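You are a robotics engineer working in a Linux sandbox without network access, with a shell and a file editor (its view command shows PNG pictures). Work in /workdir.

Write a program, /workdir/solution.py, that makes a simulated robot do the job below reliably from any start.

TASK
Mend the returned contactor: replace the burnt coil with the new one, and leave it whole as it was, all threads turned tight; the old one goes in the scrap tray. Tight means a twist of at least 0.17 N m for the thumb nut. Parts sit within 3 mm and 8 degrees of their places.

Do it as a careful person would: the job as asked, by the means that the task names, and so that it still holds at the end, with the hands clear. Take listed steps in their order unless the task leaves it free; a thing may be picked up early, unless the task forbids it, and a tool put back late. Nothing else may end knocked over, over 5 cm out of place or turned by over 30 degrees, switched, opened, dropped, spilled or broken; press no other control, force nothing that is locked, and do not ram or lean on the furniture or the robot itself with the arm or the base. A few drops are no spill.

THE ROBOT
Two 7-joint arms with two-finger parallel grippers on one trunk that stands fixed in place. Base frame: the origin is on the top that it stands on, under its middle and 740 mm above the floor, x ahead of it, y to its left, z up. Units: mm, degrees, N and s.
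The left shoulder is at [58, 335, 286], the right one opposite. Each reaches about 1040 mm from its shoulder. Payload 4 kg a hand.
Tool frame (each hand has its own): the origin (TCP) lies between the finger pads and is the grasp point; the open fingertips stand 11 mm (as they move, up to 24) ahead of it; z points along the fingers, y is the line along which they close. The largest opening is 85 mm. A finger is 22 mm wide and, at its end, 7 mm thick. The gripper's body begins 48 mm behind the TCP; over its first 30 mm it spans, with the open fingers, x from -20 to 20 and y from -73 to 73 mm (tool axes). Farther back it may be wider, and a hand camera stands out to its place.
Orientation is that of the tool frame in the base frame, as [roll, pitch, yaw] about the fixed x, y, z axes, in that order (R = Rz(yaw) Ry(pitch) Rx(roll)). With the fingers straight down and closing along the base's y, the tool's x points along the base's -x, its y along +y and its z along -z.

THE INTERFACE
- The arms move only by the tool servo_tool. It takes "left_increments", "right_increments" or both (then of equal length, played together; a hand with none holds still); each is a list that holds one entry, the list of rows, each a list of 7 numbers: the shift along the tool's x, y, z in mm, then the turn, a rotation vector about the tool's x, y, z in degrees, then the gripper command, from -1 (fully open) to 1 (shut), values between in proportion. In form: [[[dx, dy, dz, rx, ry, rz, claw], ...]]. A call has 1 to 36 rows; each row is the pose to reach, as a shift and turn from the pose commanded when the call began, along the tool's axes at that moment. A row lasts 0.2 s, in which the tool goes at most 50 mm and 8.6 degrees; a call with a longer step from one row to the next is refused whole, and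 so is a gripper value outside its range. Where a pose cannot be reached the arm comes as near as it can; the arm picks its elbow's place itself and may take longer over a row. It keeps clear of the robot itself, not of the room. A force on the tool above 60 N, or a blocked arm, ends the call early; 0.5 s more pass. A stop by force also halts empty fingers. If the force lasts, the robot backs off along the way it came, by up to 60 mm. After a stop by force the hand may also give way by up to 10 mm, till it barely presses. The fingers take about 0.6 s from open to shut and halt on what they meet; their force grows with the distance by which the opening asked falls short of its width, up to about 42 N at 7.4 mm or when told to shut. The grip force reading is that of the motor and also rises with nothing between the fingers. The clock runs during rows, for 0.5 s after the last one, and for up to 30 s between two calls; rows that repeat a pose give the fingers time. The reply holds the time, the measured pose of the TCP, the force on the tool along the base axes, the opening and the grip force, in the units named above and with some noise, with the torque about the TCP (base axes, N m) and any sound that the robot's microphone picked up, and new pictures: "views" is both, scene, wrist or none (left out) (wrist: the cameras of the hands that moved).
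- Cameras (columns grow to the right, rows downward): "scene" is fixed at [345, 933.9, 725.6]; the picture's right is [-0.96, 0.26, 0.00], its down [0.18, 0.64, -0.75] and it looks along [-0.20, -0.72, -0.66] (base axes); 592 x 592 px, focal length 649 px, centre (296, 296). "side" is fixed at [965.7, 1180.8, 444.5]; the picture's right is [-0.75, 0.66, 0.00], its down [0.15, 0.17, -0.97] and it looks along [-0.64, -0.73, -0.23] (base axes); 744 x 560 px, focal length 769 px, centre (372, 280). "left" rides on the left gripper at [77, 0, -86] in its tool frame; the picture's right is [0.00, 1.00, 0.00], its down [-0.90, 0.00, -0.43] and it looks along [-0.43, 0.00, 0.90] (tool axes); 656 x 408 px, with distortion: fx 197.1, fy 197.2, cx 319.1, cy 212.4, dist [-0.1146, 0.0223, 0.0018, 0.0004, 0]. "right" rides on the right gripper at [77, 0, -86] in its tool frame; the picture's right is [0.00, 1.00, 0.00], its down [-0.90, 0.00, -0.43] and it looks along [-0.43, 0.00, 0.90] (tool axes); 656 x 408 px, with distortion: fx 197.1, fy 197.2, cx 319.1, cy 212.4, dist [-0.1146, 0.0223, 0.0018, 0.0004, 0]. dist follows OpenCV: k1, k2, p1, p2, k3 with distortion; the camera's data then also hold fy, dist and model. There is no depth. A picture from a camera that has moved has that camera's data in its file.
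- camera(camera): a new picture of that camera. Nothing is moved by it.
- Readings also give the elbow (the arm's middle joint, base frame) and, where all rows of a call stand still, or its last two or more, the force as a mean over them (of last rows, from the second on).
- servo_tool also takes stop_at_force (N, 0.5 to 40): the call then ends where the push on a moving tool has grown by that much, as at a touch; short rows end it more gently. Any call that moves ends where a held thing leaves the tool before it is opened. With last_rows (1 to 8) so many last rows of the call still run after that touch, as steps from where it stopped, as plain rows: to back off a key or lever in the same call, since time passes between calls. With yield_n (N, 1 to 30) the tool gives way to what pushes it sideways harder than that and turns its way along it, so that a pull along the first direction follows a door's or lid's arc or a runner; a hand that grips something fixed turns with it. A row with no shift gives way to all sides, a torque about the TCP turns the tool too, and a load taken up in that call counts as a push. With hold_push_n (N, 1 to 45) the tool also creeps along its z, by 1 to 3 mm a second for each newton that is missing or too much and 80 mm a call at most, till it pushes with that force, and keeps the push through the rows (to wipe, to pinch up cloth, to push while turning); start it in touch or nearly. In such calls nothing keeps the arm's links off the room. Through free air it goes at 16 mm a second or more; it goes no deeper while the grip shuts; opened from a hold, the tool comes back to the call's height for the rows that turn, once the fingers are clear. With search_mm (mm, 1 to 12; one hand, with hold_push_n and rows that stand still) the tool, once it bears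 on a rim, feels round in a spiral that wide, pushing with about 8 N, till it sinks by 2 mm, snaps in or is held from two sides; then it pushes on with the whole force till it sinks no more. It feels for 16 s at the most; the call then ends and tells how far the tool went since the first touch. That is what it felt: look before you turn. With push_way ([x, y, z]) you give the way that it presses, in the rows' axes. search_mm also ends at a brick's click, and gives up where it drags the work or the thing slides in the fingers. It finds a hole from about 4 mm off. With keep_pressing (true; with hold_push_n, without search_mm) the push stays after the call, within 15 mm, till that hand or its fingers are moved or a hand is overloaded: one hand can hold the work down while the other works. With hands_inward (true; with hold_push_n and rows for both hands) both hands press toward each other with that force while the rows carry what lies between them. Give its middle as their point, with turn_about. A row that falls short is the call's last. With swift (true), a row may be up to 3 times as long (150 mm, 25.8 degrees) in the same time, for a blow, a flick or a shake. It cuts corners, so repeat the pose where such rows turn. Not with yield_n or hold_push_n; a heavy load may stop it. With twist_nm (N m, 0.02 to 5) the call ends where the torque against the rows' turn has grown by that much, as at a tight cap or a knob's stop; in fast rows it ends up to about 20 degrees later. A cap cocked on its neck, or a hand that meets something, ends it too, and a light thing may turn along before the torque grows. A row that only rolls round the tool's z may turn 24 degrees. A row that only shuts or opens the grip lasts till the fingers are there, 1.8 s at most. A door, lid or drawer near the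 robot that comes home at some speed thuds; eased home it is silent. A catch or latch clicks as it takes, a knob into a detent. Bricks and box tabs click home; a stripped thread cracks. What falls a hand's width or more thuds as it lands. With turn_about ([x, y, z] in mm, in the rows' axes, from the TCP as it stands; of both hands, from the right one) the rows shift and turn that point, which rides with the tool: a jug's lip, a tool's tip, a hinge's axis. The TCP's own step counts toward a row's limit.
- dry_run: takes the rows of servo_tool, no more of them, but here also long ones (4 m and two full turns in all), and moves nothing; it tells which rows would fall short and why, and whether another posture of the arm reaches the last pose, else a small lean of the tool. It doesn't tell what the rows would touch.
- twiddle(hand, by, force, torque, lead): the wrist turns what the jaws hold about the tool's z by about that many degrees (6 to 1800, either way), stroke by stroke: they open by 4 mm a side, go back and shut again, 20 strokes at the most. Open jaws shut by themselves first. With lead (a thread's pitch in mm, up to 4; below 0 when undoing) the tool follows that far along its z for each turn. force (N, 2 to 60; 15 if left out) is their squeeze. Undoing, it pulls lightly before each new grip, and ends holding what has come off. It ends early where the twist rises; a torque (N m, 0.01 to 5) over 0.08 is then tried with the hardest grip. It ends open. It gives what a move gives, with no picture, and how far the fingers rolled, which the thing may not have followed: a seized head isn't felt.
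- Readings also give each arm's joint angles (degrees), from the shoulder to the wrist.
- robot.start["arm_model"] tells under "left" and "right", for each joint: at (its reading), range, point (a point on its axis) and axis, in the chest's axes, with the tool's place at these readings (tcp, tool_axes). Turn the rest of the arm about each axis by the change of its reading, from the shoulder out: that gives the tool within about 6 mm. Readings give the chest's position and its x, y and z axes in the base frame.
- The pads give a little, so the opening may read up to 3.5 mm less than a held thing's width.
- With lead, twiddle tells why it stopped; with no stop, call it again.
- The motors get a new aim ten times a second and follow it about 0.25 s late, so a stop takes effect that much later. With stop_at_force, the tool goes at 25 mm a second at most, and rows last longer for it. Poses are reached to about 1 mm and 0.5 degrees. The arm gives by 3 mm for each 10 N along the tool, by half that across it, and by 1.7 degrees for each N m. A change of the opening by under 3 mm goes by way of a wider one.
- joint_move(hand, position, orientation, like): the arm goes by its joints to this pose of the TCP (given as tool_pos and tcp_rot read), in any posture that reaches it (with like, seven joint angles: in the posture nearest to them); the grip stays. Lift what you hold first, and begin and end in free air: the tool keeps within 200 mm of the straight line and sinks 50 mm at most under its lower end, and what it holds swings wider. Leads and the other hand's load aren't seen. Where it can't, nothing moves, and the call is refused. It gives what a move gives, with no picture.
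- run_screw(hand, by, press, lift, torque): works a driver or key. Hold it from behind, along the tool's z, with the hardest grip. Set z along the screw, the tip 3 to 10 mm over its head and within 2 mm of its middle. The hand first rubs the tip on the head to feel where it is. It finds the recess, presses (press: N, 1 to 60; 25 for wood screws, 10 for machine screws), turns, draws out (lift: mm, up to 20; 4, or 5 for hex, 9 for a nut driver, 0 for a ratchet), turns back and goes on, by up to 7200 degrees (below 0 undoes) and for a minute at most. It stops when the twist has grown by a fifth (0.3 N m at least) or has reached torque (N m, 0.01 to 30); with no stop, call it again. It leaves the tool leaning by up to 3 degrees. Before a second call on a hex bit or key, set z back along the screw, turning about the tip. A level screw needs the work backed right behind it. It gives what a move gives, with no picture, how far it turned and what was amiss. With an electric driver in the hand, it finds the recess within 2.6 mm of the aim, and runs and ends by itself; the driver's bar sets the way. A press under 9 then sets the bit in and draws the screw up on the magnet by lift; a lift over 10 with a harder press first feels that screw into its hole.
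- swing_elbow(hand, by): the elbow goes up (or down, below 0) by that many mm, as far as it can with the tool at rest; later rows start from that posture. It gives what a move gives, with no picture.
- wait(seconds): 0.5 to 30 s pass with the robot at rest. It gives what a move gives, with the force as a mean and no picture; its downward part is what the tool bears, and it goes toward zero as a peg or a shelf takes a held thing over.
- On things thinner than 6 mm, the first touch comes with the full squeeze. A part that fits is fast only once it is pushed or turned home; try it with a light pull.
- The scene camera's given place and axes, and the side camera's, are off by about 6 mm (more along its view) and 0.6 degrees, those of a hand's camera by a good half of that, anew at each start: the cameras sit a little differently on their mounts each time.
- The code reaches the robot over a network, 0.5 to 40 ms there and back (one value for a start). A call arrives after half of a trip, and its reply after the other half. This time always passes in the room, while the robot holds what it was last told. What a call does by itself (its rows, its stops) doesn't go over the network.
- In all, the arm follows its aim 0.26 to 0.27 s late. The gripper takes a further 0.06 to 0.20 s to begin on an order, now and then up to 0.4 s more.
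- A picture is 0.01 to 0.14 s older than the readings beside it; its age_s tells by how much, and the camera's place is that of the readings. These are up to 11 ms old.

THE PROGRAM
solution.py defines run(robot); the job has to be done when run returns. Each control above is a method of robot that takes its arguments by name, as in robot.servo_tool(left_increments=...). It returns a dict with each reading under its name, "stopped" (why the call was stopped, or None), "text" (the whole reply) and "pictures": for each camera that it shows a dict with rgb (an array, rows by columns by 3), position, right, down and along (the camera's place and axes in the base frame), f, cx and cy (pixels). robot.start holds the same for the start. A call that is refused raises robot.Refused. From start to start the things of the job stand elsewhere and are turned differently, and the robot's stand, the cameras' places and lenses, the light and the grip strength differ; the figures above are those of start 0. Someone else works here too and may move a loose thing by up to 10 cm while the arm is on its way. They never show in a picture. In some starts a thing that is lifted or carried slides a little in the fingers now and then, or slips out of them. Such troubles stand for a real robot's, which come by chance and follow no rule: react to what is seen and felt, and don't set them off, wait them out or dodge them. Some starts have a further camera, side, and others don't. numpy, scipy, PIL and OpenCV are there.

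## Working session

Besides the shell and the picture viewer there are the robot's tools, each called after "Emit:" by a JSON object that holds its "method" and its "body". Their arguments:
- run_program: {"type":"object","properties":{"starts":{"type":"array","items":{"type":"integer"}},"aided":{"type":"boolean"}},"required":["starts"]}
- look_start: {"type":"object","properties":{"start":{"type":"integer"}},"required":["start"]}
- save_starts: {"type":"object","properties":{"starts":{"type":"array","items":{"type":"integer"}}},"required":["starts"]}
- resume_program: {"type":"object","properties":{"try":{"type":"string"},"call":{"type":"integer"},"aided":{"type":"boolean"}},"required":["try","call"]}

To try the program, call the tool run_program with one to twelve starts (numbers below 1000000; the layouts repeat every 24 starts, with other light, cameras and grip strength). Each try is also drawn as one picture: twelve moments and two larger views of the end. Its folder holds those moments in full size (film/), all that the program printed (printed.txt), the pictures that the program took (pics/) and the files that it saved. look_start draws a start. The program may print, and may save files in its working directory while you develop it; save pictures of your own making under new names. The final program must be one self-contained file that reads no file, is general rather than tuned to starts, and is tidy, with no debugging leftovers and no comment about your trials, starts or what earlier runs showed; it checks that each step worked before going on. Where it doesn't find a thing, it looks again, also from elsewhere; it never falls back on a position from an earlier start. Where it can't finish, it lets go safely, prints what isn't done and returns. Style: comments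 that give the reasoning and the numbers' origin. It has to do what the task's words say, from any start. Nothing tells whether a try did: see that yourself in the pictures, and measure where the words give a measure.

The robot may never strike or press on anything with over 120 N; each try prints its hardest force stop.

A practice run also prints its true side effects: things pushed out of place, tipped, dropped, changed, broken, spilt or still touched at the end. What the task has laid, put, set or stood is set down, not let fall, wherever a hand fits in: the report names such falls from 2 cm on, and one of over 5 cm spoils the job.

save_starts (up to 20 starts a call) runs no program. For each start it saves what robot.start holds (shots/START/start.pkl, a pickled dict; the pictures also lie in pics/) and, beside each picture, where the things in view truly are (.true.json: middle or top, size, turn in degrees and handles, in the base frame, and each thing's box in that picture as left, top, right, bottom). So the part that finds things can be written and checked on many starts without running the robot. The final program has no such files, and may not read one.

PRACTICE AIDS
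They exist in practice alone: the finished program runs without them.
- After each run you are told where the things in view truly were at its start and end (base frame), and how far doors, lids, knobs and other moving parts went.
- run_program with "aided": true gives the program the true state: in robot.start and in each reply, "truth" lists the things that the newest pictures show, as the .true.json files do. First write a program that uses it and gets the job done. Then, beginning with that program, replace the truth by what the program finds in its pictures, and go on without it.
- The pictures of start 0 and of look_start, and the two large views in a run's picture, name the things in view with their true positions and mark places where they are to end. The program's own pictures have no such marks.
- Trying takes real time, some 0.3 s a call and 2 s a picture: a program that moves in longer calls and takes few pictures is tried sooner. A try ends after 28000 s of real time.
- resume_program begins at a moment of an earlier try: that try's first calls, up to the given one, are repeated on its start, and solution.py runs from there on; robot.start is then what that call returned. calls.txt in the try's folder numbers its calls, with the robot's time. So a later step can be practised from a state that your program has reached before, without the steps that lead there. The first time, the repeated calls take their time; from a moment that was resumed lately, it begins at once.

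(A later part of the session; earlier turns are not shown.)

```bash
cd /workdir; sed -n 1,330p src/f_job.py
```

```text
# ---------------------------------------------------------------------------
# Planning one pick and place.
# ---------------------------------------------------------------------------

# grasp: the tool's pose in the part's frame. goal: where the part goes. last: whether that ends its journey.
Grasp = namedtuple('Grasp', 'arm pose width opening cost')
Step = namedtuple('Step', 'grasp goal last')
LIFT = 55        # a carried part clears small unknown things
MOVE = 200       # the cost of one more move; other costs are scaled to about a millimetre of risk each
SLIDE = 30       # so far a part can slide before it leaves the pads
LEANS = (0, -15, 15, -30, 30, -38, 38, -45, 45, -51, 51)


def width_across(shape, axis):
    return np.ptp(shape.hull @ axis)


def resting(part, R, place=(0, 0, 0)):
    """The pose with this rotation in which the part stands on that place."""
    hull = (part.shape.hull - part.shape.centre) @ R.T
    return frame(place - R @ part.shape.centre - hull[:, 2].min() * Z, R)


def fitting_holds(part):
    """The grasps from above in which a part goes into and out of the housing, as in holds()."""
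    # A slight lean, which still clears the studs, keeps the camera off a column beside the work.
    return [[(frame(part.grip, down(heading) @ rot(lean * Y)), width_across(part.shape, Y), 4.0 * lean)]
            for heading in range(0, 360, min(part.symmetry, 180)) for lean in (0, 7)]


@functools.lru_cache
def holds(part, up):
    """Lists of (grasp, width, cost) for a part with that side up. Each list is one way of
    holding the hand, with ever less of the part between the pads."""
    shape, pinches, up = part.shape, part.pinches, unit(up)
    groups = fitting_holds(part) if angle_between(up, Z) < 25 else []
    if shape is NUT:    # any diameter will do that is level
        axes = [unit(np.cross(up, Z))] if abs(up[2]) < 0.97 else [rot(turn * Z) @ X for turn in range(0, 180, 30)]
        pinches = [(axis, pinches[0][1]) for axis in axes] + pinches[1:]
    for (axis, point), side, lean in itertools.product(pinches, (1, -1), LEANS):
        if abs(up @ axis) > 0.7:
            continue
        width, y = width_across(shape, axis), side * axis
        z = rot(lean * y) @ unit(np.cross(y, np.cross(y, up)))
        x = np.cross(y, z)
        # The pads are 37 mm long; near the bench only their lower corner can reach the part.
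        surface = 100 - shape.cast(point - 100 * z, z[None])[0][0] if shape is HEAD else 0
        tips = [point + min(overlap, 30 - surface) * z + aside * x * np.sign(up @ x)
                for overlap, aside in ((11, 0), (6, 0), (3, 4), (2, 7))]
        groups.append([(frame(tip - fingertip(width) * z, np.column_stack([x, y, z])), width, 30 + 0.3 * abs(lean) + 12 * rank)
                       for rank, tip in enumerate(tips)])
    return groups


def releases(part, grasp):
    """The attitudes in which a part in this grasp can be let go on the bench, and their costs.

    Let go short of lying flat, it tips the rest of the way itself, which spares the hand some lean."""
    axis, corners, ups = grasp.pose[:3, 1], part.shape.hull - part.shape.balance, []
    for face in sorted(part.faces, key=lambda face: abs(face[2] @ axis)):
        up = unit(face[2] - (face[2] @ axis) * axis)
        if abs(face[2] @ axis) > 0.3 or any(angle_between(up, other) < 20 for other in ups):
            continue
        ups.append(up)
        # It falls back to this face for as long as tilting it raises its centre of mass.
        tilts = {way: [rot(way * tilt * axis) @ up for tilt in range(0, 44, 4)] for way in (1, -1)}
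        limits = {way: 4 * np.argmin(np.r_[np.diff((corners @ np.transpose(tilted)).min(0)) < 0, False])
                  for way, tilted in tilts.items()}
        way = max(tilts, key=lambda way: -tilts[way][1] @ grasp.pose[:3, 2])
        for tilt in (0, 12, 24):
            if tilt <= max(0, limits[way] - 10):
                yield swing(tilts[way][tilt // 4], Z), 3 * tilt + 3 * max(0, 24 - min(limits.values()))


class Planner:
    def __init__(self, cell):
        self.cell = cell
        self.bad_spots = []

    def spots(self, part):
        """Free places on the bench, and their costs: near the contactor, but with room round them."""
        cell = self.cell
        local = np.array(list(itertools.product(range(-680, 681, 20), range(-160, 381, 20), [0])), float)
        places, reach = apply(cell.jig.pose, local) * (1, 1, 0), norm(part.shape.size[:2]) / 2
        things = cell.things_but(part) + cell.fixtures()
        low, high = (gaps(places[:, None] + height * Z, reach, things) for height in (5, 100))
        free = low > 22
        for spot in self.bad_spots:
            free &= norm(places[:, :2] - spot[:2]) > reach + 30
        # Unknown things and the bench's edge show as something other than bare bench.
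        rings = places[:, None, None] + np.array([[rot(turn * Z) @ X * r for turn in range(0, 360, 20)]
                                                  for r in (reach / 2, reach + 15, 90, 130)])
        bare = cell.bare(rings)
        free &= bare[:, :2].mean((1, 2)) > 0.85
        cost = (0.5 * norm(local) + (1 - bare.mean(2)) @ (400, 400, 150, 100)
                + 2 * np.maximum(0, 55 - low) + 1.5 * np.maximum(0, 110 - high))
        # The contactor faces the bench's edge, over which nothing must roll.
        cost += np.maximum(0, reach - 120 - local[:, 1])
        # The arms are cramped near their columns, and have to squeeze past the stand to get behind it.
        cost += 3 * np.maximum(0, 180 - np.min([norm(places[:, :2] - arm.shoulder[:2]) for arm in cell.arms], axis=0))
        cost += 2 * np.maximum(0, -places[:, 0] - 30)
        picked = []
        for i in np.flatnonzero(free)[np.argsort(cost[free])]:
            if not picked or norm(places[picked] - places[i]).min() > (35 if len(picked) < 30 else 70):
                picked.append(i)
        return places[picked], cost[picked]

    def stops(self, part, grasp, spots, ahead):
        """Poses on the bench for a part in this grasp, and their costs. ahead() rates the attitude it settles in."""
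        places, costs = spots
        options = [(R, cost + ahead(part.settled(R))) for R, cost in releases(part, grasp)
                   if angle_between(R @ grasp.pose[:3, 2], -Z) < MAX_TILT]
        options = [(resting(part, self.cell.jig.pose[:3, :3] @ rot(yaw * Z) @ R), cost)
                   for R, cost in options if np.isfinite(cost) for yaw in range(0, 360, 30)]
        poses = np.tile(np.reshape([pose for pose, _ in options], (-1, 1, 4, 4)), (1, len(places), 1, 1))
        poses[..., :3, 3] += places
        return poses.reshape(-1, 4, 4), np.add.outer([cost for _, cost in options], costs).ravel()

    def goals(self, part, grasp, where, spots):
        """The poses that would end the journey of a part in this grasp, and their costs."""
        cell = self.cell
        if where == 'aside':    # upright if it can be
            return self.stops(part, grasp, spots, lambda R: 0 if R[2, 2] > 0.99 else MOVE)
        if where == 'seat':
            fits = (grasp.arm is cell.worker and grasp.pose[2, 2] < -0.98 and norm(grasp.pose[:3, 3] - part.grip) < 7
                    and (abs(grasp.pose[1, 1]) > 0.9 or part.shape is NUT))
            turns = range(0, 360 * fits, part.symmetry)
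            poses = [cell.housing.pose @ part.seat @ frame(R=rot(turn * Z)) for turn in turns]
            return np.reshape(poses, (-1, 4, 4)), np.zeros(len(poses))
        # In the tray any side may be up.
        local = np.array(list(itertools.product((0, -16, 16, -32, 32), (0, -18, 18), [4])), float)
        return self.stops(part, grasp, (apply(cell.tray.pose, local), norm(local)), lambda R: 0)

    def obstacles(self, part, in_housing):
        """The fingers are known to fit round a part that is in its place."""
        return self.cell.things_but(part, *(self.cell.contactor() if in_housing else []))

    def grasps(self, part, pose, tried):
        """The ways to take the part where it lies, without those in tried, to which they are added."""
        cell, up = self.cell, tuple(pose[2, :3].round(3))
        fitted = part.fitted is not None and pose is part.pose
        groups = fitting_holds(part) if fitted else holds(part, up)
        group, grips, widths, costs = map(np.array, zip(*[(k, *option) for k, g in enumerate(groups) for option in g]))
        things, tools, found = self.obstacles(part, fitted), pose @ grips, {}
        for arm in [cell.worker] if fitted else cell.arms:
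            room = np.min([arm.posture(t)[3] for t in (tools, backed(tools, APPROACH), shifted(tools, 50 * Z))], axis=0)
            new, crowding = np.array([(arm, up, k) not in tried for k in group]), arm.crowding(tools)
            for width in set(widths[new & (room > 0)]):
                some = np.flatnonzero(new & (room > 0) & (widths == width))
                some = some[arm.lowest(tools[some], width) > 0.8]
                some = some[arm.clearance(tools[some], width, things) > 0.8] if len(some) else some
                for play in (22, 14, 8, 5):
                    if not len(some):
                        break
                    opening = min(85, width + play)
                    gap = arm.run_out(tools[some], opening, things)
                    free = (gap.min(0) > 1.5) & (gap[-1] > 6)
                    for i, least in zip(some[free], gap.min(0)[free]):
                        cost = (costs[i] + 2 * (22 - play) + 3 * max(0, 12 - least) + 3 * max(0, 12 - room[i])
                                + 2 * crowding[i] + 40 * (arm is not cell.worker))
                        found.setdefault((arm, up, group[i]), []).append(Grasp(arm, grips[i], width, opening, cost))
                    some = some[~free]
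        tried.update(found)
        return [min(options, key=lambda grasp: grasp.cost) for options in found.values()]

    def steps(self, part, pose, grasp, goals, costs, in_housing=False):
        """Those of the goals that the arm can take the part to from its pose, with their costs, the cheapest first."""
        if not len(goals):
            return
        arm, things, tools = grasp.arm, self.obstacles(part, in_housing), goals @ grasp.pose
        # Leaning fingers may meet the surface just before the part does; it then drops the rest.
        floor = (goals[:, 2, :3] @ part.shape.hull.T).min(1) + goals[:, 2, 3]
        drop = np.maximum(0, floor - arm.lowest(tools, grasp.width))
        tools[:, 2, 3] += drop
        ways = [shifted(tools, 100 * Z)] if in_housing else [shifted(tools, LIFT * Z), backed(tools, APPROACH)]
        _, _, roll, room = arm.posture(tools)
        room = np.min([room, *(arm.posture(way)[3] for way in ways)], axis=0)
        total = (costs + grasp.cost + 3 * np.maximum(0, 12 - room) + 8 * drop + 3 * arm.crowding(tools)
                 + np.abs(roll - arm.posture((pose @ grasp.pose)[None])[2]) / 8 + angle_between(tools[:, :3, 2], -Z) / 2)
        if in_housing and part.shape is NUT:    # from the side, the stud shows under the nut
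            total += 30 * np.abs(tools[:, :3, 0] @ self.cell.housing.pose[:3, 0])
        order = np.argsort(total)
        order = order[(room[order] > 0) & (drop[order] < 3.5)]
        for start in range(0, len(order), 24):
            some = order[start:start + 24]
            gap = arm.run_out(tools[some], grasp.opening, things)
            for i in some[(gap[0] > 2.5) & (gap[1:].min(0) > 7)]:
                yield total[i], tools[i] @ inv(grasp.pose)

    def plan(self, part, where, held=None):
        """The first of the fewest moves that bring the part there, or None (a best-first search)."""
        spots, queue, tried, visited, counter = self.spots(part), [], set(), set(), itertools.count()

        def ahead(R):
            """The moves that are left at least, overrated so that the search heads for the goal."""
            return 3 * MOVE * (1 + (where == 'seat') * np.ceil((angle_between(R[2], Z) - 1) / 110))

        def offer(steps, grasp, last, spent, first):
            for cost, goal in itertools.islice(steps, 1):
                heapq.heappush(queue, (spent + cost, next(counter), Step(grasp, goal, last), steps, spent, first))

        def expand(pose, grasps, spent, first):
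            for grasp in grasps:
                goals = self.goals(part, grasp, where, spots)
                offer(self.steps(part, pose, grasp, *goals, where == 'seat'), grasp, True, spent, first)
            if not any(entry[2].last for entry in queue):
                for grasp in grasps:
                    offer(self.steps(part, pose, grasp, *self.stops(part, grasp, spots, ahead)), grasp, False, spent, first)

        expand(part.pose, [held] if held else self.grasps(part, part.pose, set()), 0, None)
        while queue and len(visited) < 2500 and next(counter) < 60000:
            _, _, step, steps, spent, first = heapq.heappop(queue)
            if step.last:
                return first or step
            offer(steps, step.grasp, False, spent, first)
            place = apply(part.fallen(step.goal), part.shape.centre) * (1, 1, 0)
            rest = resting(part, part.standard(part.settled(step.goal[:3, :3])), place)
            key = (*np.rint(place / 10), *np.rint(4 * rest[:3, :3].ravel()))
            if key not in visited:
                visited.add(key)
                expand(rest, self.grasps(part, rest, tried), spent + MOVE, first or step)
        return None


# ---------------------------------------------------------------------------
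# The job.
# ---------------------------------------------------------------------------

THREAD = 6.2     # turns between a tight nut and a free one; the pitch is 1 mm
TIGHT = 0.25     # N m, to be read twice running: three times the reading's noise above the 0.17 asked


class Job:
    def __init__(self, robot):
        self.cell = Cell(robot)
        self.planner = Planner(self.cell)
        self.grasp = None

    def persist(self, action, *arguments, tries=4):
        """Repeats an action till it ends without a mishap."""
        for arm in self.cell.arms:
            arm.barred.clear()
        blocked = 0
        for _ in range(tries):
            try:
                return action(*arguments)
            except Mishap as mishap:
                trouble = mishap
            print(f'Trying again: {trouble}.')
            self.withdraw()
            blocked += isinstance(trouble, NoWay)
            if blocked == 2:
                blocked = -1
                with contextlib.suppress(Mishap):
                    self.cell.untangle()
        raise Stuck(str(trouble))

    def withdraw(self):
        """Lets things come to rest, and takes empty hands straight back out of wherever they are."""
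        self.cell.call('wait', seconds=1.5)
        for arm in self.cell.arms:
            with contextlib.suppress(Mishap):
                arm.aim = arm.pose
                if not arm.held and arm.opening < arm.reading('grip_width') - 1:
                    arm.set_fingers(arm.reading('grip_width') + 12)
                for _ in range(0 if arm.held else 4):
                    tools = np.array([arm.aim, backed(arm.aim, 30)])
                    now, then = arm.clearance(tools, arm.opening, self.cell.things_but())
                    if now > 25 or then < min(now, 8) - 3 or arm.aim[2, 3] > 200:
                        break
                    arm.slide(tools[1], 10)

    # -- picking and placing ------------------------------------------------------

    def measure(self, part, arm):
        """Checks from the hand that a part is still where it was. Returns how far it was off."""
        view, before = arm.look(), part.centre
        if part.fitted is None:
            return self.cell.confirm(part, [view])
        self.cell.track_contactor([view])
        self.cell.confirm(part, [view])
        return norm(part.centre - before)

    def close_in(self, part, grasp):
        """Brings the open fingers round a part, looking before and after in case it has been moved."""
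        arm = grasp.arm
        if abs(arm.opening - grasp.opening) > 1:
            arm.set_fingers(grasp.opening)
        above = max(APPROACH, 145 - part.pose[2, 3] - part.grip[2] if part.fitted is not None else 0)
        arm.travel(backed(part.pose @ grasp.pose, above))
        self.measure(part, arm)
        tool = part.pose @ grasp.pose
        arm.slide(backed(tool, above), 5)
        if arm.slide(tool, 5, force=5) and norm(arm.pose[:3, 3] - tool[:3, 3]) > 3:
            part.sure = False
            raise Mishap(f'the fingers met something beside the {part.name}')
        if self.measure(part, arm) > 3:
            raise Mishap(f'the {part.name} has shifted')
        if norm((part.pose @ grasp.pose - arm.pose)[:3, 3]) > 1:
            arm.slide(part.pose @ grasp.pose, 1, force=5)

    def take(self, part, grasp):
        """Shuts the fingers on the part, which that centres between them."""
        arm = grasp.arm
        miss = (inv(arm.pose) @ part.pose @ grasp.pose)[:3, 3] * (1, 0, 1)
        # The pads give, so the opening may read up to 3.5 mm under the part's width.
        if not -6 < arm.set_fingers(grasp.width - SQUEEZE) - grasp.width < 2.5:
            arm.set_fingers(grasp.opening)
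            part.sure = False
            raise Mishap(f'the fingers did not close on the {part.name}')
        arm.held, arm.hold, self.grasp = part, shifted(inv(grasp.pose), miss), grasp

    def pick(self, part, grasp):
        arm = grasp.arm
        self.close_in(part, grasp)
        self.take(part, grasp)
        self.lift(arm)

    def lift(self, arm):
        """Straight up: out of the housing and over its studs, or off the bench."""
        part, cell = arm.held, self.cell
        low = apply(part.pose, part.shape.hull)[:, 2].min()
        inside = HOUSING.distance(apply(inv(cell.housing.pose), part.centre * (1, 1, 0) + 15 * Z)) < 15
        clear = max(130, low + 10) if inside else low + LIFT
        goal = shifted(arm.aim, (clear - low) * Z)
        part.fitted = None
        if inside:
            arm.slide(shifted(arm.aim, min(part.entry + 3, clear - low) * Z), 3)
```

```bash
cd /workdir; sed -n 331,660p src/f_job.py
```

```text
        arm.slide(goal, 10)
        # A part that has slid in the fingers hangs too low to be carried off.
        seen = self.check_hold(arm, arm.look())
        sag = clear - apply(part.pose, part.shape.hull)[:, 2].min() if seen else SLIDE
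        if sag > 3:
            arm.slide(shifted(arm.aim, sag * Z), 5)

    def check_hold(self, arm, view):
        """Measures how the part sits in the fingers, as it may have slid. Says whether that could be seen."""
        part, tool, others = arm.held, arm.pose, self.cell.things_but()
        view = copy.copy(view)
        view.near = [thing for thing in view.near if thing.name != 'held']

        def refined(slide, turn, spread):
            part.pose = shifted(turned(tool @ arm.hold, turn * tool[:3, 1], tool[:3, 3]), -slide * Z)
            fit(part, [view], others, spread)
            return self.cell.quality(part, [view], others) - abs(turn) / 600, part.pose

        results = [refined(slide, 0, PINCHED) for slide in (0, 5)]
        if max(score for score, _ in results) < part.enough + 0.05:
            results += [refined(slide, turn, SWUNG) for slide in range(0, SLIDE, 7) for turn in (0, -15, 15, -30, 30)]
        score, pose = max(results, key=lambda result: result[0])
        if score > 0.8 * SEEN:
            arm.hold = inv(tool) @ pose
        part.pose = tool @ arm.hold
        return score > 0.8 * SEEN

    def release(self, arm):
        part, arm.held = arm.held, None
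        arm.set_fingers(self.grasp.opening)
        return part

    def set_down(self, part, step, in_tray):
        cell, arm = self.cell, step.grasp.arm
        goal, tray = step.goal, cell.tray.pose
        arm.travel(shifted(goal @ inv(arm.hold), LIFT * Z))
        view = arm.look()
        leeway = 6 if self.check_hold(arm, view) else SLIDE + 10
        if in_tray:
            cell.confirm(cell.tray, [view])
            goal = cell.tray.pose @ inv(tray) @ goal
        tool = goal @ inv(arm.hold)
        arm.slide(shifted(tool, (arm.aim[2, 3] - tool[2, 3]) * Z), 5)
        touched = arm.slide(shifted(tool, (leeway - 1) * Z), 5, force=4) or arm.slide(shifted(tool, -leeway * Z), 1, force=3)
        if not touched or arm.pose[2, 3] - tool[2, 3] > leeway:
            arm.slide(shifted(arm.aim, 35 * Z), 10)
            self.planner.bad_spots.append(goal[:3, 3])
            cell.tray.sure &= not in_tray
            raise Mishap(f'the place for the {part.name} is not clear')
        self.release(arm)
        place = apply(part.fallen(part.pose), part.shape.centre) * (1, 1, 0) + 4 * in_tray * Z
        part.pose = resting(part, part.settled(part.pose[:3, :3]), place)
        arm.slide(backed(arm.aim, APPROACH), 15)
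        with contextlib.suppress(Mishap):
            cell.confirm(part, [arm.look()])

    def insert(self, part, step):
        """Lowers the held part into its place, feeling round if it catches."""
        cell, arm = self.cell, step.grasp.arm
        turn = frame(R=(inv(cell.housing.pose) @ step.goal)[:3, :3])

        def tool_at(rise):
            return shifted(cell.housing.pose @ part.seat @ turn @ inv(arm.hold), rise * Z)

        # A part is tight on the stud only after turning; till then it rests on the thread's start.
        home, clear = THREAD * (part.shape is NUT), 132 - part.seat[2, 3]
        # From straight above, the held part hides much of the housing.
        views = [arm.look()] if arm.try_travel(tool_at(clear + 5) @ frame(-50 * X)) else []
        arm.travel(tool_at(clear))
        views.append(arm.look())
        if not self.check_hold(arm, views[-1]) or tilt_of(arm.hold @ self.grasp.pose) > 6:
            raise Mishap(f'the {part.name} has shifted in the fingers')
        cell.track_contactor(views)
        arm.slide(tool_at(clear), 5)
        rise = part.entry + 3
        try:
            if arm.slide(tool_at(rise), 5, force=5):
                raise Mishap(f'the {part.name} met something above its place')
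            views.append(arm.look())
            self.check_hold(arm, views[-1])
            cell.track_contactor(views)
            arm.slide(tool_at(rise), 1)
            for width in (1.5, 1.5, 2.5, 2.5, 0):
                arm.slide(tool_at(home - 3), 1.2, force=3)
                if part.pose[2, 3] - part.seat[2, 3] < home + 2:
                    break
                if not width:
                    raise Mishap(f'the {part.name} does not go in')
                self.feel_in(arm, width)
        except Mishap:
            if arm.held:
                arm.slide(shifted(arm.aim, (clear + part.seat[2, 3] - part.pose[2, 3]) * Z), 5)
            raise
        self.release(arm)
        part.fitted = shifted(part.seat @ turn, home * Z)
        cell.place_housing(cell.housing.pose)
        arm.slide(shifted(arm.aim, (165 - arm.aim[2, 3]) * Z), 12)
        self.check_seat(part, arm)

    @staticmethod
    def feel_in(arm, width):
        """Circles out and back under a push too light to drag the jig, which slides at 8 N."""
        radii = width * np.minimum(np.linspace(0.3, 1.1, 30), np.linspace(5, 0, 30))
        arm.send([[*(rot(50 * k * Z) @ X * r)[:2], 0, 0, 0, 0.5 * r * np.sin(0.6 * k), arm.opening]
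                  for k, r in enumerate(radii)], hold_push_n=3)

    def check_seat(self, part, arm):
        cell, view = self.cell, arm.look()
        cell.track_contactor([view])
        seat, others, scores = part.pose, cell.things_but(part), []
        # One picture fixes a pose only loosely, so it counts as askew only if that fits clearly better.
        for spread, reaches in (((0.7, 0.7, 0.7, 0.7, 0.7, 2), (3, 2, 2)), ((2, 2, 2, 3, 3, 3), (6, 4, 3, 2, 2))):
            part.pose = seat
            fit(part, [view], others, spread, reaches)
            scores.append(cell.quality(part, [view], others))
        off, part.pose = inv(seat) @ part.pose, seat
        if max(scores) < SEEN or scores[1] > scores[0] + 0.08 and (norm(off[:3, 3]) > 3 or tilt_of(off) > 6):
            part.sure = False
            raise Mishap(f'the {part.name} does not sit right')

    def next_step(self, part, where, holder=None):
        held = self.grasp._replace(pose=inv(holder.hold)) if holder else None
        step = self.planner.plan(part, where, held)
        if not step:
            # What was barred may have come free, and the part may not lie as was thought.
            self.planner.bad_spots.clear()
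            for arm in self.cell.arms:
                arm.barred.clear()
            part.sure = bool(holder)
            raise Mishap(f'there is no way to move the {part.name}')
        return step

    def move(self, part, where):
        """Takes a part 'aside', into the 'tray' or to its 'seat', by as many steps as that needs."""
        cell = self.cell
        for _ in range(8):
            arm = next((arm for arm in cell.arms if arm.held), None)
            if where == 'tray' and not cell.tray.sure:
                self.find(cell.tray)
            if not arm and not part.sure:
                cell.locate(part)
            if where == 'aside' and not arm and not cell.on_jig(part, 15) and part.centre[2] < 55:
                return
            if arm and where == 'seat':    # it would not go in, so it is gripped anew
                self.set_down(part, self.next_step(part, 'aside', arm), False)
                continue
            step = self.next_step(part, where, arm)
            if not arm:
                self.pick(part, step.grasp)
            if step.last and where == 'seat':
                return self.insert(part, step)
            self.set_down(part, step, step.last and where == 'tray')
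            if step.last and where == 'tray':
                if not part.sure:
                    cell.locate(part)
                if (np.abs(apply(inv(cell.tray.pose), part.centre)) < (68, 53, 32)).all():
                    return
        raise Mishap(f'the {part.name} could not be brought to its place')

    def find(self, item):
        cell = self.cell
        if item.pose is None or not cell.examine(item, item.centre, cell.things_but(item)):
            cell.search(item)

    # -- the thumb nuts -------------------------------------------------------------

    def nut_grasp(self, nut):
        """The grasp in the middle of the longest stroke that the arm has room for, and that stroke."""
        arm, width = self.cell.worker, width_across(NUT, Y)
        grasps = np.array([frame(nut.grip, down(heading)) for heading in range(0, 360, 6)])
        tools = nut.pose @ grasps
        _, _, roll, room = arm.posture(tools)
        gap = arm.clearance(tools, width + 10, self.planner.obstacles(nut, True))
        free = (room > 0) & (np.abs(roll) < 155) & (gap > 2)
        run = max((list(run) for ok, run in itertools.groupby(np.argsort(roll), free.__getitem__) if ok),
                  key=len, default=[])
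        if len(run) < 6:
            raise Mishap('there is no room to turn a thumb nut')
        while len(run) > 37:    # 216 degrees, there and back, fit into one call
            run.pop(0 if abs(roll[run[0]]) > abs(roll[run[-1]]) else -1)
        return Grasp(arm, grasps[run[len(run) // 2]], width, width + 14, 0), 12.0 * ((len(run) - 1) // 2)

    def start_turning(self, nut, way):
        """Puts the open fingers round the nut, rolled back for a stroke. Returns the grasp and the stroke."""
        grasp, angle = self.nut_grasp(nut)
        self.close_in(nut, grasp)
        back, ahead = (grasp.arm.room_to_roll(side * way * angle / 2) for side in (-1, 1))
        if way * (ahead - back) < 30:
            raise Mishap('there is no room to turn a thumb nut')
        grasp.arm.roll(back)
        return grasp._replace(pose=grasp.pose @ frame(R=rot(back * Z))), abs(ahead - back)

    def stroke(self, nut, arm, angle, stride=24, **options):
        """Grips the nut, turns it by the angle (clockwise above zero), lets go and turns back."""
        shut, wide = width_across(NUT, Y) - 6, width_across(NUT, Y) + 10
        turns = np.linspace(0, angle, int(np.ceil(abs(angle) / stride)) + 1)
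        raised = nut.fitted[2, 3] - nut.seat[2, 3]
        sink = raised - np.clip(raised - turns / 360, 0, THREAD)
        rows = [[0, 0, z, 0, 0, turn, shut] for z, turn in zip(sink, turns)]
        rows.append(rows[-1])
        back = np.linspace(angle, 0, int(np.ceil(abs(angle) / 24)) + 1)
        rows += [[0, 0, sink[-1], 0, 0, turn, wide] for turn in back]
        stopped = arm.send(rows, **options)
        if not stopped:
            nut.fitted = shifted(nut.fitted, -sink[-1] * Z)
            nut.pose = self.cell.housing.pose @ nut.fitted
        return stopped

    def unscrew(self, nut):
        cell = self.cell
        if not nut.sure:
            cell.locate(nut)
        if nut.fitted is None:
            return
        grasp, angle = self.start_turning(nut, -1)
        arm = grasp.arm
        left = 360 * (THREAD - (nut.fitted[2, 3] - nut.seat[2, 3]) + 0.5)
        for _ in range(8):
            while left > 1:
                if self.stroke(nut, arm, -min(angle, left)):
                    raise Mishap('the hand was stopped while undoing a thumb nut')
                left -= min(angle, left)
            # A light pull tells whether it is off its thread; a harder one would lift the housing.
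            tool = arm.aim
            self.take(nut, grasp)
            if not arm.slide(shifted(tool, 5 * Z), 0.5, force=3):
                return self.lift(arm)
            arm.slide(tool, 1)
            self.release(arm)
            left = 360
        raise Stuck('a thumb nut does not come off')

    def tighten(self, nut):
        cell = self.cell
        if not nut.sure:
            cell.locate(nut)
        if nut.fitted is None:
            self.move(nut, 'seat')
        grasp, angle = self.start_turning(nut, 1)
        arm = grasp.arm
        rest, turned_by = arm.reading('ft_torque')[2], 0
        while turned_by < 360 * (THREAD + 4):
            # The stop acts 0.25 s late, so the last turn is taken slowly.
            fast = nut.fitted[2, 3] - nut.seat[2, 3] > 0.6 + angle / 360
            stroke = angle - 30 if not fast else angle
            stroke = min(stroke, 168) if not fast else stroke
            start = arm.aim
            turned_by += stroke
            if not self.stroke(nut, arm, stroke, 24 if fast else 7, twist_nm=0.2 if fast else 0.12):
                continue
            if self.draw_up(arm, start, angle, rest):
                break
            arm.set_fingers(grasp.opening)
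            self.roll_to(arm, start)
        else:
            raise Mishap('a thumb nut does not get tight')
        arm.set_fingers(grasp.opening)
        arm.slide(shifted(arm.aim, 40 * Z), 12)
        nut.fitted = frame(nut.seat[:3, 3], nut.fitted[:3, :3])
        self.check_seat(nut, arm)

    def draw_up(self, arm, start, angle, rest):
        """Turns on in small steps with the hardest grip. Says whether the twist reached TIGHT."""
        arm.set_fingers(0)
        left = angle - (rotvec(start[:3, :3].T @ arm.aim[:3, :3])[2] + 30) % 360 + 30
        twists = [0]
        for _ in range(int(min(left, 45) / 3)):
            arm.send([[0, 0, 0, 0, 0, 3, 0]])
            twists.append(arm.reading('ft_torque')[2] - rest)
            if min(twists[-2:]) > TIGHT:
                return True
        return False

    @staticmethod
    def roll_to(arm, tool):
        """Turns back to the start of a stroke, the way it came."""
        turn = (rotvec(tool[:3, :3].T @ arm.aim[:3, :3])[2] + 30) % 360 - 30
        arm.send([[0, 0, 0, 0, 0, -t, arm.opening] for t in np.linspace(0, turn, 12)])
        arm.slide(tool, 1)

    # -- all of it --------------------------------------------------------------------

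    def tasks(self):
        cell = self.cell
        tasks = [('find the contactor', cell.survey), ('find the new coil', self.find, cell.new_coil)]
        for nut in cell.nuts:
            tasks += [('undo a thumb nut', self.unscrew, nut), ('lay the nut aside', self.move, nut, 'aside')]
        tasks += [('lift off the head', self.move, cell.head, 'aside'),
                  ('lift out the armature', self.move, cell.armature, 'aside'),
                  ('put the burnt coil in the scrap tray', self.move, cell.burnt_coil, 'tray')]
        tasks += [(f'fit the {part.name}', self.move, part, 'seat') for part in (cell.new_coil, cell.armature, cell.head)]
        return tasks + [('put on and tighten a thumb nut', self.tighten, nut) for nut in cell.nuts]

    def let_go(self):
        """Sets down whatever is still held, and raises the hands."""
        cell = self.cell
        for arm in cell.arms:
            with contextlib.suppress(Mishap, Stuck):
                if arm.held:
                    self.set_down(arm.held, self.next_step(arm.held, 'aside', arm), False)
            with contextlib.suppress(Mishap):
                if arm.held:
                    arm.slide(shifted(arm.aim, -arm.aim[2, 3] * Z), 3, force=3)
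                    self.release(arm)
        self.withdraw()
        for arm in cell.arms:
            with contextlib.suppress(Mishap):
                if arm.aim[2, 3] < 220:
                    arm.travel(shifted(arm.aim, (240 - arm.aim[2, 3]) * Z))


def run(robot):
    job = Job(robot)
    tasks = job.tasks()
    try:
        while tasks:
            job.persist(*tasks[0][1:], tries=8)
            tasks.pop(0)
        print('The contactor is mended.')
    except (Stuck, robot.Refused) as reason:
        print(f'Stopped: {reason}. Not done: ' + '; '.join(task[0] for task in tasks) + '.')
    job.let_go()
```

```bash
cd /workdir; cat src/z_dev.py; cat lg.sh; cat mock.py
```

```text
import os, time, pickle, traceback, functools
np.set_printoptions(precision=1, suppress=True, linewidth=200)
_LOG = open('log.txt', 'w', buffering=1)
os.makedirs('keep', exist_ok=True)
_S = dict(depth=0, n=0, pic=0, t=0.0, truth={}, cell=None, stack=[])
_NAMES = {'new coil': 'new coil', 'burnt coil': 'burnt coil', 'armature': 'sprung armature', 'head': 'contact head',
          'thumb nut': 'thumb nut', 'housing': 'magnet housing', 'jig': 'repair jig', 'board': 'spare coil kit board',
          'scrap tray': 'scrap tray', 'leaflet': 'coil change leaflet'}


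def _log(*a):
    print(f"{_S['t']:6.1f} {time.process_time():5.0f}c " + '  ' * _S['depth'] + ' '.join(str(x) for x in a), file=_LOG)


def _p(T):
    if T is None:
        return 'None'
    return f'{T[:3, 3]} yaw {bearing(T[:3, 0]):.1f} tilt {tilt_of(T):.1f}'


def _err(th):
    if th.pose is None:
        return f'{th.name}: unknown'
    ts = _S['truth'].get(_NAMES.get(th.name), [])
    o = f'{th.name}: c={th.centre} yaw {bearing(th.pose[:3, 0]):.1f} tilt {tilt_of(th.pose):.1f}'
    if ts:
        c = th.centre.copy()
        if 'coil' in th.name:
            c = apply(th.pose, th.shape.centre * (1, 1, 0) + 16.5 * Z)
        t = min(ts, key=lambda t: norm(c - t['centre']))
        o += f" | err {c - t['centre']} dyaw {wrap(bearing(th.pose[:3, 0]) - t['yaw']):.1f} true tilt {t['tilt']}"
    return o


def _short(a):
    if isinstance(a, Thing):
        return a.name
    if isinstance(a, Arm):
        return a.name
    if isinstance(a, Step):
        return f'Step({_short(a.grasp)} -> {_p(a.goal)} last={a.last})'
    if isinstance(a, Grasp):
        return f'Grasp({a.arm.name} at {a.pose[:3, 3]} y={a.pose[:3, 1]} z={a.pose[:3, 2]} w={a.width:.1f} o={a.opening:.0f})'
    if isinstance(a, np.ndarray):
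        return _p(a) if a.shape == (4, 4) else str(a) if a.size < 7 else f'arr{a.shape}'
    if isinstance(a, (list, tuple)):
        if a and isinstance(a[0], View):
            return 'views' + str([getattr(v, 'idx', '-') for v in a])
        return '[' + ', '.join(_short(x) for x in a) + ']' if len(a) < 4 else f'list{len(a)}'
    if isinstance(a, View):
        return f"view{getattr(a, 'idx', '-')}"
    if isinstance(a, (float, np.floating)):
        return f'{a:.2f}'
    return str(a)[:60]


def _trace(cls, name, quiet=False):
    f = getattr(cls, name)

    @functools.wraps(f)
    def g(self, *a, **k):
        head = f"{name}({', '.join(_short(x) for x in a)})"
        if not quiet:
            _log('>', head)
            _S['depth'] += 1
        _S['stack'].append(name + ':' + (a[0].name if a and isinstance(a[0], Thing) else ''))
        c0 = time.process_time()
        try:
            r = f(self, *a, **k)
        except Exception as e:
            _S['depth'] -= not quiet
            _S['stack'].pop()
            _log('!', name, type(e).__name__, e)
            raise
        _S['depth'] -= not quiet
        _S['stack'].pop()
        th = [x for x in a if isinstance(x, Thing)]
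        cell = _S['cell']
        extra = ''
        if name in ('track_contactor', 'survey'):
            extra = _err(cell.housing)
        elif name == 'check_hold':
            extra = _err(a[0].held) + f' hold {a[0].hold[:3, 3]} {rotvec(_S["job"].grasp.pose[:3, :3] @ a[0].hold[:3, :3])}'
        elif name == 'find_surroundings':
            for t in (cell.leaflet, cell.tray, cell.board, cell.new_coil):
                _log('   ', _err(t))
        elif th and name not in ('quality', 'candidates', 'recognise'):
            extra = _err(th[0])
        if name == 'candidates':
            r_ = ' '.join(f'{s:.2f}@{p[:2, 3]}/{bearing(p[:3, 0]):.0f}' for s, p in r)
        elif name == 'route':
            r_ = None if r is None else f'{len(r)} legs'
        else:
            r_ = _short(r)
        if name == 'route' and r is not None and time.process_time() - c0 < 1:
            return r
        _log('<' if not quiet else '=', head if quiet else name, '->', r_, extra, f'[{time.process_time() - c0:.1f}c]')
        return r
    setattr(cls, name, g)


for _n in ('survey', 'find_surroundings', 'look_at', 'recognise', 'examine', 'search', 'locate', 'confirm', 'track_contactor'):
    _trace(Cell, _n)
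_trace(Cell, 'candidates', True)
_trace(Arm, 'route', True)
_trace(Planner, 'plan', True)
for _n in ('withdraw', 'close_in', 'take', 'lift', 'check_hold', 'set_down', 'insert', 'check_seat', 'move', 'find', 'unscrew',
           'tighten', 'draw_up', 'let_go'):
    _trace(Job, _n)
_agreement = agreement


def agreement(thing, views, others):
    r = _agreement(thing, views, others)
    _log(f'. agree {thing.name} e={r[0]:.2f} c={r[1]:.2f} q={r[0] + r[1] / 2:.2f} at {_p(thing.pose)}')
    return r


_view_init = View.__init__


def _vi(self, picture, *a, **k):
    _view_init(self, picture, *a, **k)
    self.idx = picture.get('idx', '-')


View.__init__ = _vi


def _keep(reply, state):
    if 'truth' in reply:
        seen = {}
        for t in reply['truth']:
            if 'centre' in t:
                seen.setdefault(t['name'], []).append(t)
        _S['truth'].update(seen)
    for name, pic in (reply.get('pictures') or {}).items():
        pic['idx'] = _S['pic']
        cell = _S['cell']
        d = dict(tag='/'.join(_S['stack'][-2:]), cam=name, pic={**pic, 'rgb': cv2.imencode('.png', np.asarray(pic['rgb']))[1]},
                 truth=reply.get('truth'), reply={k: v for k, v in state.items() if k not in ('pictures', 'truth', 'text')})
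        if cell:
            d['poses'] = [(t.name, t.pose) for t in (cell.jig, cell.housing, cell.tray, cell.board, cell.leaflet, *cell.parts)]
            d['fitted'] = [p.fitted for p in cell.parts]
            d['mounts'] = {a.name: (a.camera.mount, a.camera.stiffness) for a in cell.arms}
            d['held'] = {a.name: (cell.parts.index(a.held), a.hold) for a in cell.arms if a.held}
        pickle.dump(d, open(f"keep/{_S['pic']:03d}.pkl", 'wb'))
        _S['pic'] += 1


class _Proxy:
    def __init__(self, robot):
        self._r, self.start, self.Refused = robot, robot.start, robot.Refused
        self._state = dict(robot.start)
        _keep(robot.start, self._state)

    def __getattr__(self, name):
        def call(**k):
            _S['n'] += 1
            if _S['t'] > float(DEV.get('limit', 1500)):
                raise SystemError('dev time limit')
            try:
                r = getattr(self._r, name)(**k)
            except Exception as e:
                _log('REFUSED', name, e, str(k)[:600])
                raise
            self._state.update(r)
            _S['t'] = r.get('t', _S['t'])
            if name == 'camera':
                _log(f"#{_S['n']} picture {_S['pic']} {k['camera']}")
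            else:
                hand = k.get('hand') or (_S['cell'].worker.name if name == 'wait' and _S['cell'].worker else None) or ('left' if 'left_increments' in k else 'right')
                rows = k.get(hand + '_increments', [[]])[0]
                opt = {a: b for a, b in k.items() if 'increments' not in a and a != 'hand'}
                s = self._state
                _log(f"#{_S['n']} {name[:5]} {hand[0]} n={len(rows)} {np.array(rows[-1][:6]) if rows else ''} {opt or ''} ->",
                     np.array(s[hand + '_tool_pos']), np.array(s[hand + '_tcp_rot']), 'F', np.array(s[hand + '_ft_force']),
                     'T', s[hand + '_ft_torque'][2], 'w', s[hand + '_grip_width'], s[hand + '_grip_force'],
                     'q', np.array(s[hand + '_joint angles']).round().astype(int)[[2, 3, 5, 6]], 'el%.0f' % _S['cell'].arms[hand == 'right'].posture(frame(s[hand + '_tool_pos'], Rotation.from_euler('xyz', s[hand + '_tcp_rot'], degrees=True).as_matrix())[None])[0][0].__sub__(s[hand + '_elbow']).__pow__(2).sum() ** .5,
                     ('STOP ' + r['stopped'][:50]) if r.get('stopped') else '', 'SHORT' if any('out of reach' in a for a in r) else '',
                     ('HEARD ' + str(r['heard'])) if r.get('heard') else '')
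            _keep(r, self._state)
            return r
        return call


_job_init, _tasks, _run = Job.__init__, Job.tasks, run


def _ji(self, robot):
    _job_init(self, robot)
    _S['cell'], _S['job'] = self.cell, self


Job.__init__ = _ji
Job.tasks = lambda self: _tasks(self)[:int(DEV.get('tasks', 99))]
if 'extra' in DEV:
    exec(open('/workdir/src/' + DEV['extra']).read())


def print(*a, file=None, _print=print):
    _print(*a, file=file)
    if file is None:
        _log('PRINT', *a)


def run(robot):
    try:
        _run(_Proxy(robot))
    except Exception:
        _log(traceback.format_exc())
        print(traceback.format_exc()[-400:])
    _log('END')
#!/bin/bash
# lg.sh RUN [level] [from-time] [to-time] [width]: 0 = outline, 1 = no calls, 2 = all
f=/workdir/runs/$1/log.txt; L=${2:-0}
awk -v a=${3:-0} -v b=${4:-99999} '($1+0>=a && $1+0<=b) || $2 !~ /c$/' $f | sed -E 's/ +/ /g; s/\[ /[/g; s/ \]/]/g; s/ tilt 0.0//g; s/ true tilt 0( |$)/ /; s/ \[0\.[0-9]c\]//; s/-> None //' |
if [ $L = 0 ]; then grep -E '^ ?[0-9.]+ [0-9]+c (!|PRINT|REFUSED|END|< (move|unscrew|tighten|survey|find|locate|search)[ ]|= plan|= route)|Error|File|HEARD'
elif [ $L = 1 ]; then grep -vE '[0-9]c (\. agree|> (look_at|recognise|track_c|confirm|check_|take|lift|withdraw|find_s|examine)|< (look_at|withdraw|lift|take|close_in))' | grep -E -v '[0-9]c #.*[0-9]\] *$|picture [0-9]+ '
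else grep -vE '[0-9]c (> (look_at|recognise|track_c|confirm)|< look_at)'; fi | sed -E "s/ servo ([lr]) n=/ \1/; s/\{.stop_at_force.: ([0-9.]+)\}/f\1/; s/STOP the force on.*/STOP/; s/(-?180\.|-?179\.[89]) -?0\.[0-2]? //; s/ -?0\. -?0\. -?0\.\]/]/" | cut -c1-${5:-190}
"""Kinematic mock with perfect vision: python3 mock.py LAYOUTS [drop chance] [seed]"""
from off import *
import random,traceback
NAMES={'new coil':'new_coil','spare coil kit board':'board','scrap tray':'tray'}
VERB=False
class M:
    Refused=Fake.Refused
    def __init__(s,start): s.start=start; s.calls=0; s.t=0; s.lifts=0; s.worst={}; s.tight=[]; s.othermoves=0
    def camera(s,camera): return {'pictures':s.start['pictures']}
    def wait(s,seconds): return {'stopped':None}
    def dry_run(s,**k): return {'text':''}
    def swing_elbow(s,**k): return {}
    def servo_tool(s,stop_at_force=None,twist_nm=None,hold_push_n=None,**k):
        (key,(rows,)),=k.items(); h=key.split('_')[0]; arm=s.cell.arms[h=='right']; T0=arm.pose; stop=None; s.calls+=1
        assert len(rows)<=36
        prev=np.eye(4); w=float(arm.reading('grip_width')); tools=[]
        for r in rows:
            D=frame(r[:3],rot(r[3:6])); d=inv(prev)@D; prev=D; a=rotvec(d[:3,:3])
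            assert norm(d[:3,3])<=50 and (norm(a)<=8.6 or (norm(a[:2])<.01 and norm(a)<=24.001)),(d[:3,3],a)
            T=T0@D; w=(1-r[6])*42.5; s.t+=.2; tools.append(T)
            if arm.held:
                p=arm.held; P=T@arm.hold; low=apply(P,p.shape.hull)[:,2].min(); w=s.job.grasp.width
                inside=norm((inv(s.cell.housing.pose)@P)[:2,3]-p.seat[:2,3])<3
                floor=p.seat[2,3]+THREAD*(p.shape is NUT) if inside else 4*(TRAY.distance(apply(inv(s.cell.tray.pose),P[:3,3]*(1,1,0)))<2)
                if not inside:
                    pts,rad=arm.spheres(T[None],w); low=min(low,(pts[0,:,2]-rad).min())
                if stop_at_force and low<floor-.2 and r[2]>0: stop='touch'; break
                if s.slip and low>floor+20 and random.random()<.3: s.slip=False; s.lost=p; p.pose=P; w=(1-r[6])*42.5; stop='left the tool'; break
            elif s.job.closing: w=s.job.closing
        if twist_nm==.12: stop='twist'; T=T0
        room=arm.posture(np.array(tools))[3].min()
        if room<-6: print('   ROOM',round(room),T[:3,3])
        g=gaps(*arm.spheres(np.array(tools),w),arm.other.links()+[arm.other.column]); s.tight.append((g.min().round(1),np.array(tools)[g.argmin()][:3,3].round().tolist()))
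        if arm is not s.cell.worker: s.othermoves+=1
        s.t+=.5
        return {'stopped':stop,h+'_tool_pos':T[:3,3],h+'_tcp_rot':Rotation.from_matrix(T[:3,:3]).as_euler('xyz',degrees=True),h+'_grip_width':w}
def jp(s):
    e,w,_,_=s.posture(s.pose[None]); return [s.shoulder,s.shoulder+np.sign(s.shoulder[1])*5*unit(np.cross(Z,w[0]-s.shoulder)),0,e[0],0,w[0],0]
_jp=Arm.joint_points
Arm.joint_points=lambda s: jp(s) if hasattr(s,'shoulder') else _jp(s)
Arm.elbow_drift=lambda s:0
Arm.look=lambda s:None
Cell.confirm=lambda s,i,v:0
Cell.track_contactor=lambda s,v:None
Job.check_hold=lambda s,a,v:True
Arm.untwist=lambda s,*a:None
Cell.bare=lambda s,p:(lambda l:(l[...,1]>-235)&(np.abs(l[...,0])<800))(apply(inv(s.jig.pose),p))
Job.check_seat=lambda s,*a:None
Job.draw_up=lambda s,*a:True
_take=Job.take
def take(s,part,g):
    s.closing=g.width; _take(s,part,g); s.closing=0; r=s.cell.robot; r.lifts+=1; r.slip=random.random()<r.chance
    if VERB: print('   take',part.name,g.arm.name,part.centre,'up',part.pose[2,:3],'lean',angle_between((part.pose@g.pose)[:3,2],-Z).round())
Job.take=take
def scatter(cell,part):
    for _ in range(500):
        R=rot(random.uniform(0,360)*Z)@random.choice(part.attitudes); place=part.centre*(1,1,0)+rot(random.uniform(0,360)*Z)@X*random.uniform(20,130)
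        P=resting(part,R,place); L=load_spheres(part.shape)
        if apply(inv(cell.jig.pose),place)[1]>-170 and gaps(apply(P,L[:,:3])[None],L[:,3],cell.things_but(part)+cell.fixtures())[0]>0: part.pose=P; return
def examine(s,item,point,others):
    if getattr(s.robot,'lost',None) is item: return False
    n=len(s.look_at(point,max(item.shape.radius,40)+35,3))
    if n<2: print('   VIEWS',n,item.name,point)
    item.sure=n>0; return n>0
Cell.examine=examine
def search(s,item,others=None):
    if getattr(s.robot,'lost',None) is item: s.robot.lost=None; scatter(s,item); s.robot.drops.append(f'{item.name} up{item.pose[2,:3]} at{apply(inv(s.jig.pose),item.centre)[:2].round()}')
    if not s.examine(item,item.centre,[]): raise Stuck('no view')
Cell.search=search
def setup(n):
    T=TRUTH[n]; r=M(ana.start(n)); r.slip=False; r.drops=[]; job=Job(r); job.closing=0; c=r.cell=job.cell; r.job=job
    def P(t,sh): R=rot(t['yaw']*Z); return frame(np.array(t['centre'])-R@sh.centre,R)
    h=T['contact head']; c.jig.pose=frame((*h['centre'][:2],0),rot(h['yaw']*Z)); c.place_housing(c.jig.pose)
    for k,a in NAMES.items():
        if k in T: it=getattr(c,a); it.pose=P(T[k],it.shape)
    if 'coil change leaflet' in T:
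        t=T['coil change leaflet']; R=rot(t['yaw']*Z); c.leaflet.pose=frame(np.array([*t['centre'][:2],0])+R@(0,-95,0),R@LEAFLET_LEAN); c.easel.pose=c.leaflet.pose@frame(R=LEAFLET_LEAN.T)
    for p in c.contactor()[2:]: p.sure=True
    above=np.array([c.housing.pose@frame((x,0,z),down(0)) for x in (-34,34) for z in (58,200)])
    c.worker=max(c.arms,key=lambda arm:-np.abs(norm(above[:,:2,3]-arm.shoulder[:2])-480).max())
    return r,job
TRUTH={n:ana.truth(n) for n in ana.S}
FILL={'scrap tray':{2:(51,156,65),3:(125,140,-124),5:(134,86,97),8:(94,-188,-97),11:(94,170,-141),18:(40,490,96),17:(80,150,-120),20:(70,140,-150),10:(110,-150,-70),13:(80,-170,-100),16:(120,-160,-90),21:(90,-140,-110),22:(100,-180,-60)},
'coil change leaflet':{0:(-119,270,89),2:(-225,-208,105),5:(-193,-302,102),18:(-261,281,86),14:(-130,230,90)},
'spare coil kit board':{3:(558,629,-171),5:(81,-517,125),8:(88,453,-90),11:(434,621,-147),18:(57,-141,116)}}
for k,d in FILL.items():
    for n,(x,y,a) in d.items(): TRUTH[n].setdefault(k,dict(centre=[x,y,15 if 'tray' in k else 4],yaw=a))
if __name__=='__main__':
    L=ana.S if sys.argv[1]=='all' else [int(x) for x in sys.argv[1].split(',')]; VERB=len(L)==1
    for n in L:
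        random.seed(n*1000+int(sys.argv[3]) if len(sys.argv)>3 else 0)
        miss=[k for k in ('contact head','new coil','scrap tray') if k not in TRUTH[n]]
        if miss: print(n,'no truth for',miss); continue
        r,job=setup(n); r.chance=float(sys.argv[2]) if len(sys.argv)>2 else 0; t0=time.time(); res='ok'
        try:
            for t in job.tasks()[1:]: job.persist(*t[1:],tries=5)
            job.let_go()
        except Stuck as e: res=f'STUCK {t[0]}: {e} LAST {r.drops[-1:]}'
        except Exception: res=traceback.format_exc()[-700:]
        print(n,job.cell.worker.name,res,'lifts',r.lifts,'drops',len(r.drops),'calls',r.calls,'t',round(r.t),'cpu',round(time.time()-t0),'tight',min(r.tight,default=0),'other',r.othermoves,'strokes',[job.nut_grasp(k)[1] for k in job.cell.nuts] if res=='ok' else '',flush=True)
```

```bash
cd /workdir; time OMP_NUM_THREADS=1 python3 mock.py all 2>&1 | tail -40
```

```text
0 right ok lifts 11 drops 0 calls 239 t 618 cpu 8 tight (np.float64(3.4), [110.0, 209.0, 131.0]) other 22 strokes [120.0, 216.0]
1 left ok lifts 10 drops 0 calls 206 t 557 cpu 4 tight (np.float64(147.3), [177.0, -0.0, 147.0]) other 2 strokes [216.0, 216.0]
2 left ok lifts 11 drops 0 calls 256 t 641 cpu 10 tight (np.float64(-5.1), [60.0, -209.0, 134.0]) other 22 strokes [216.0, 84.0]
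3 left ok lifts 10 drops 0 calls 209 t 547 cpu 4 tight (np.float64(10.7), [247.0, -151.0, 380.0]) other 4 strokes [216.0, 216.0]
4 right ok lifts 11 drops 0 calls 228 t 577 cpu 4 tight (np.float64(-3.2), [140.0, 209.0, 130.0]) other 3 strokes [216.0, 168.0]
5 left ok lifts 12 drops 0 calls 273 t 666 cpu 11 tight (np.float64(-4.9), [60.0, -209.0, 130.0]) other 22 strokes [216.0, 84.0]
6 left ok lifts 10 drops 0 calls 210 t 557 cpu 4 tight (np.float64(114.0), [56.0, -63.0, 380.0]) other 3 strokes [216.0, 216.0]
7 left ok lifts 10 drops 0 calls 208 t 547 cpu 4 tight (np.float64(109.5), [369.0, 73.0, 340.0]) other 2 strokes [216.0, 216.0]
8 right ok lifts 11 drops 0 calls 231 t 586 cpu 5 tight (np.float64(-2.9), [140.0, 209.0, 130.0]) other 7 strokes [216.0, 168.0]
9 left ok lifts 10 drops 0 calls 209 t 560 cpu 4 tight (np.float64(43.0), [374.0, 40.0, 309.0]) other 2 strokes [216.0, 216.0]
10 right ok lifts 11 drops 0 calls 230 t 575 cpu 5 tight (np.float64(-3.1), [140.0, 209.0, 130.0]) other 5 strokes [216.0, 168.0]
11 left ok lifts 10 drops 0 calls 207 t 542 cpu 3 tight (np.float64(83.9), [294.0, 180.0, 149.0]) other 2 strokes [216.0, 216.0]
12 left ok lifts 10 drops 0 calls 208 t 553 cpu 3 tight (np.float64(85.4), [183.0, 134.0, 150.0]) other 1 strokes [216.0, 216.0]
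13 right ok lifts 11 drops 0 calls 227 t 572 cpu 5 tight (np.float64(-5.5), [140.0, 209.0, 130.0]) other 7 strokes [216.0, 168.0]
14 right ok lifts 11 drops 0 calls 240 t 610 cpu 9 tight (np.float64(3.6), [110.0, 209.0, 133.0]) other 23 strokes [120.0, 216.0]
16 right ok lifts 11 drops 0 calls 226 t 569 cpu 5 tight (np.float64(-2.9), [140.0, 209.0, 186.0]) other 2 strokes [216.0, 168.0]
17 left ok lifts 10 drops 0 calls 208 t 548 cpu 4 tight (np.float64(42.3), [222.0, 132.0, 147.0]) other 1 strokes [216.0, 216.0]
18 right ok lifts 12 drops 0 calls 253 t 657 cpu 16 tight (np.float64(4.5), [10.0, 209.0, 135.0]) other 21 strokes [120.0, 216.0]
19 left ok lifts 10 drops 0 calls 211 t 559 cpu 3 tight (np.float64(34.5), [375.0, 26.0, 323.0]) other 2 strokes [216.0, 216.0]
20 left ok lifts 11 drops 0 calls 225 t 599 cpu 6 tight (np.float64(37.8), [233.0, 210.0, 100.0]) other 16 strokes [216.0, 216.0]
21 right ok lifts 11 drops 0 calls 229 t 590 cpu 4 tight (np.float64(-3.1), [140.0, 209.0, 130.0]) other 20 strokes [216.0, 168.0]
22 right ok lifts 11 drops 0 calls 233 t 595 cpu 8 tight (np.float64(-3.2), [140.0, 209.0, 130.0]) other 19 strokes [216.0, 168.0]
23 left ok lifts 11 drops 0 calls 229 t 607 cpu 7 tight (np.float64(26.7), [96.0, -107.0, 380.0]) other 18 strokes [216.0, 216.0]
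real	2m26.531s
user	2m25.897s
sys	0m0.419s
```

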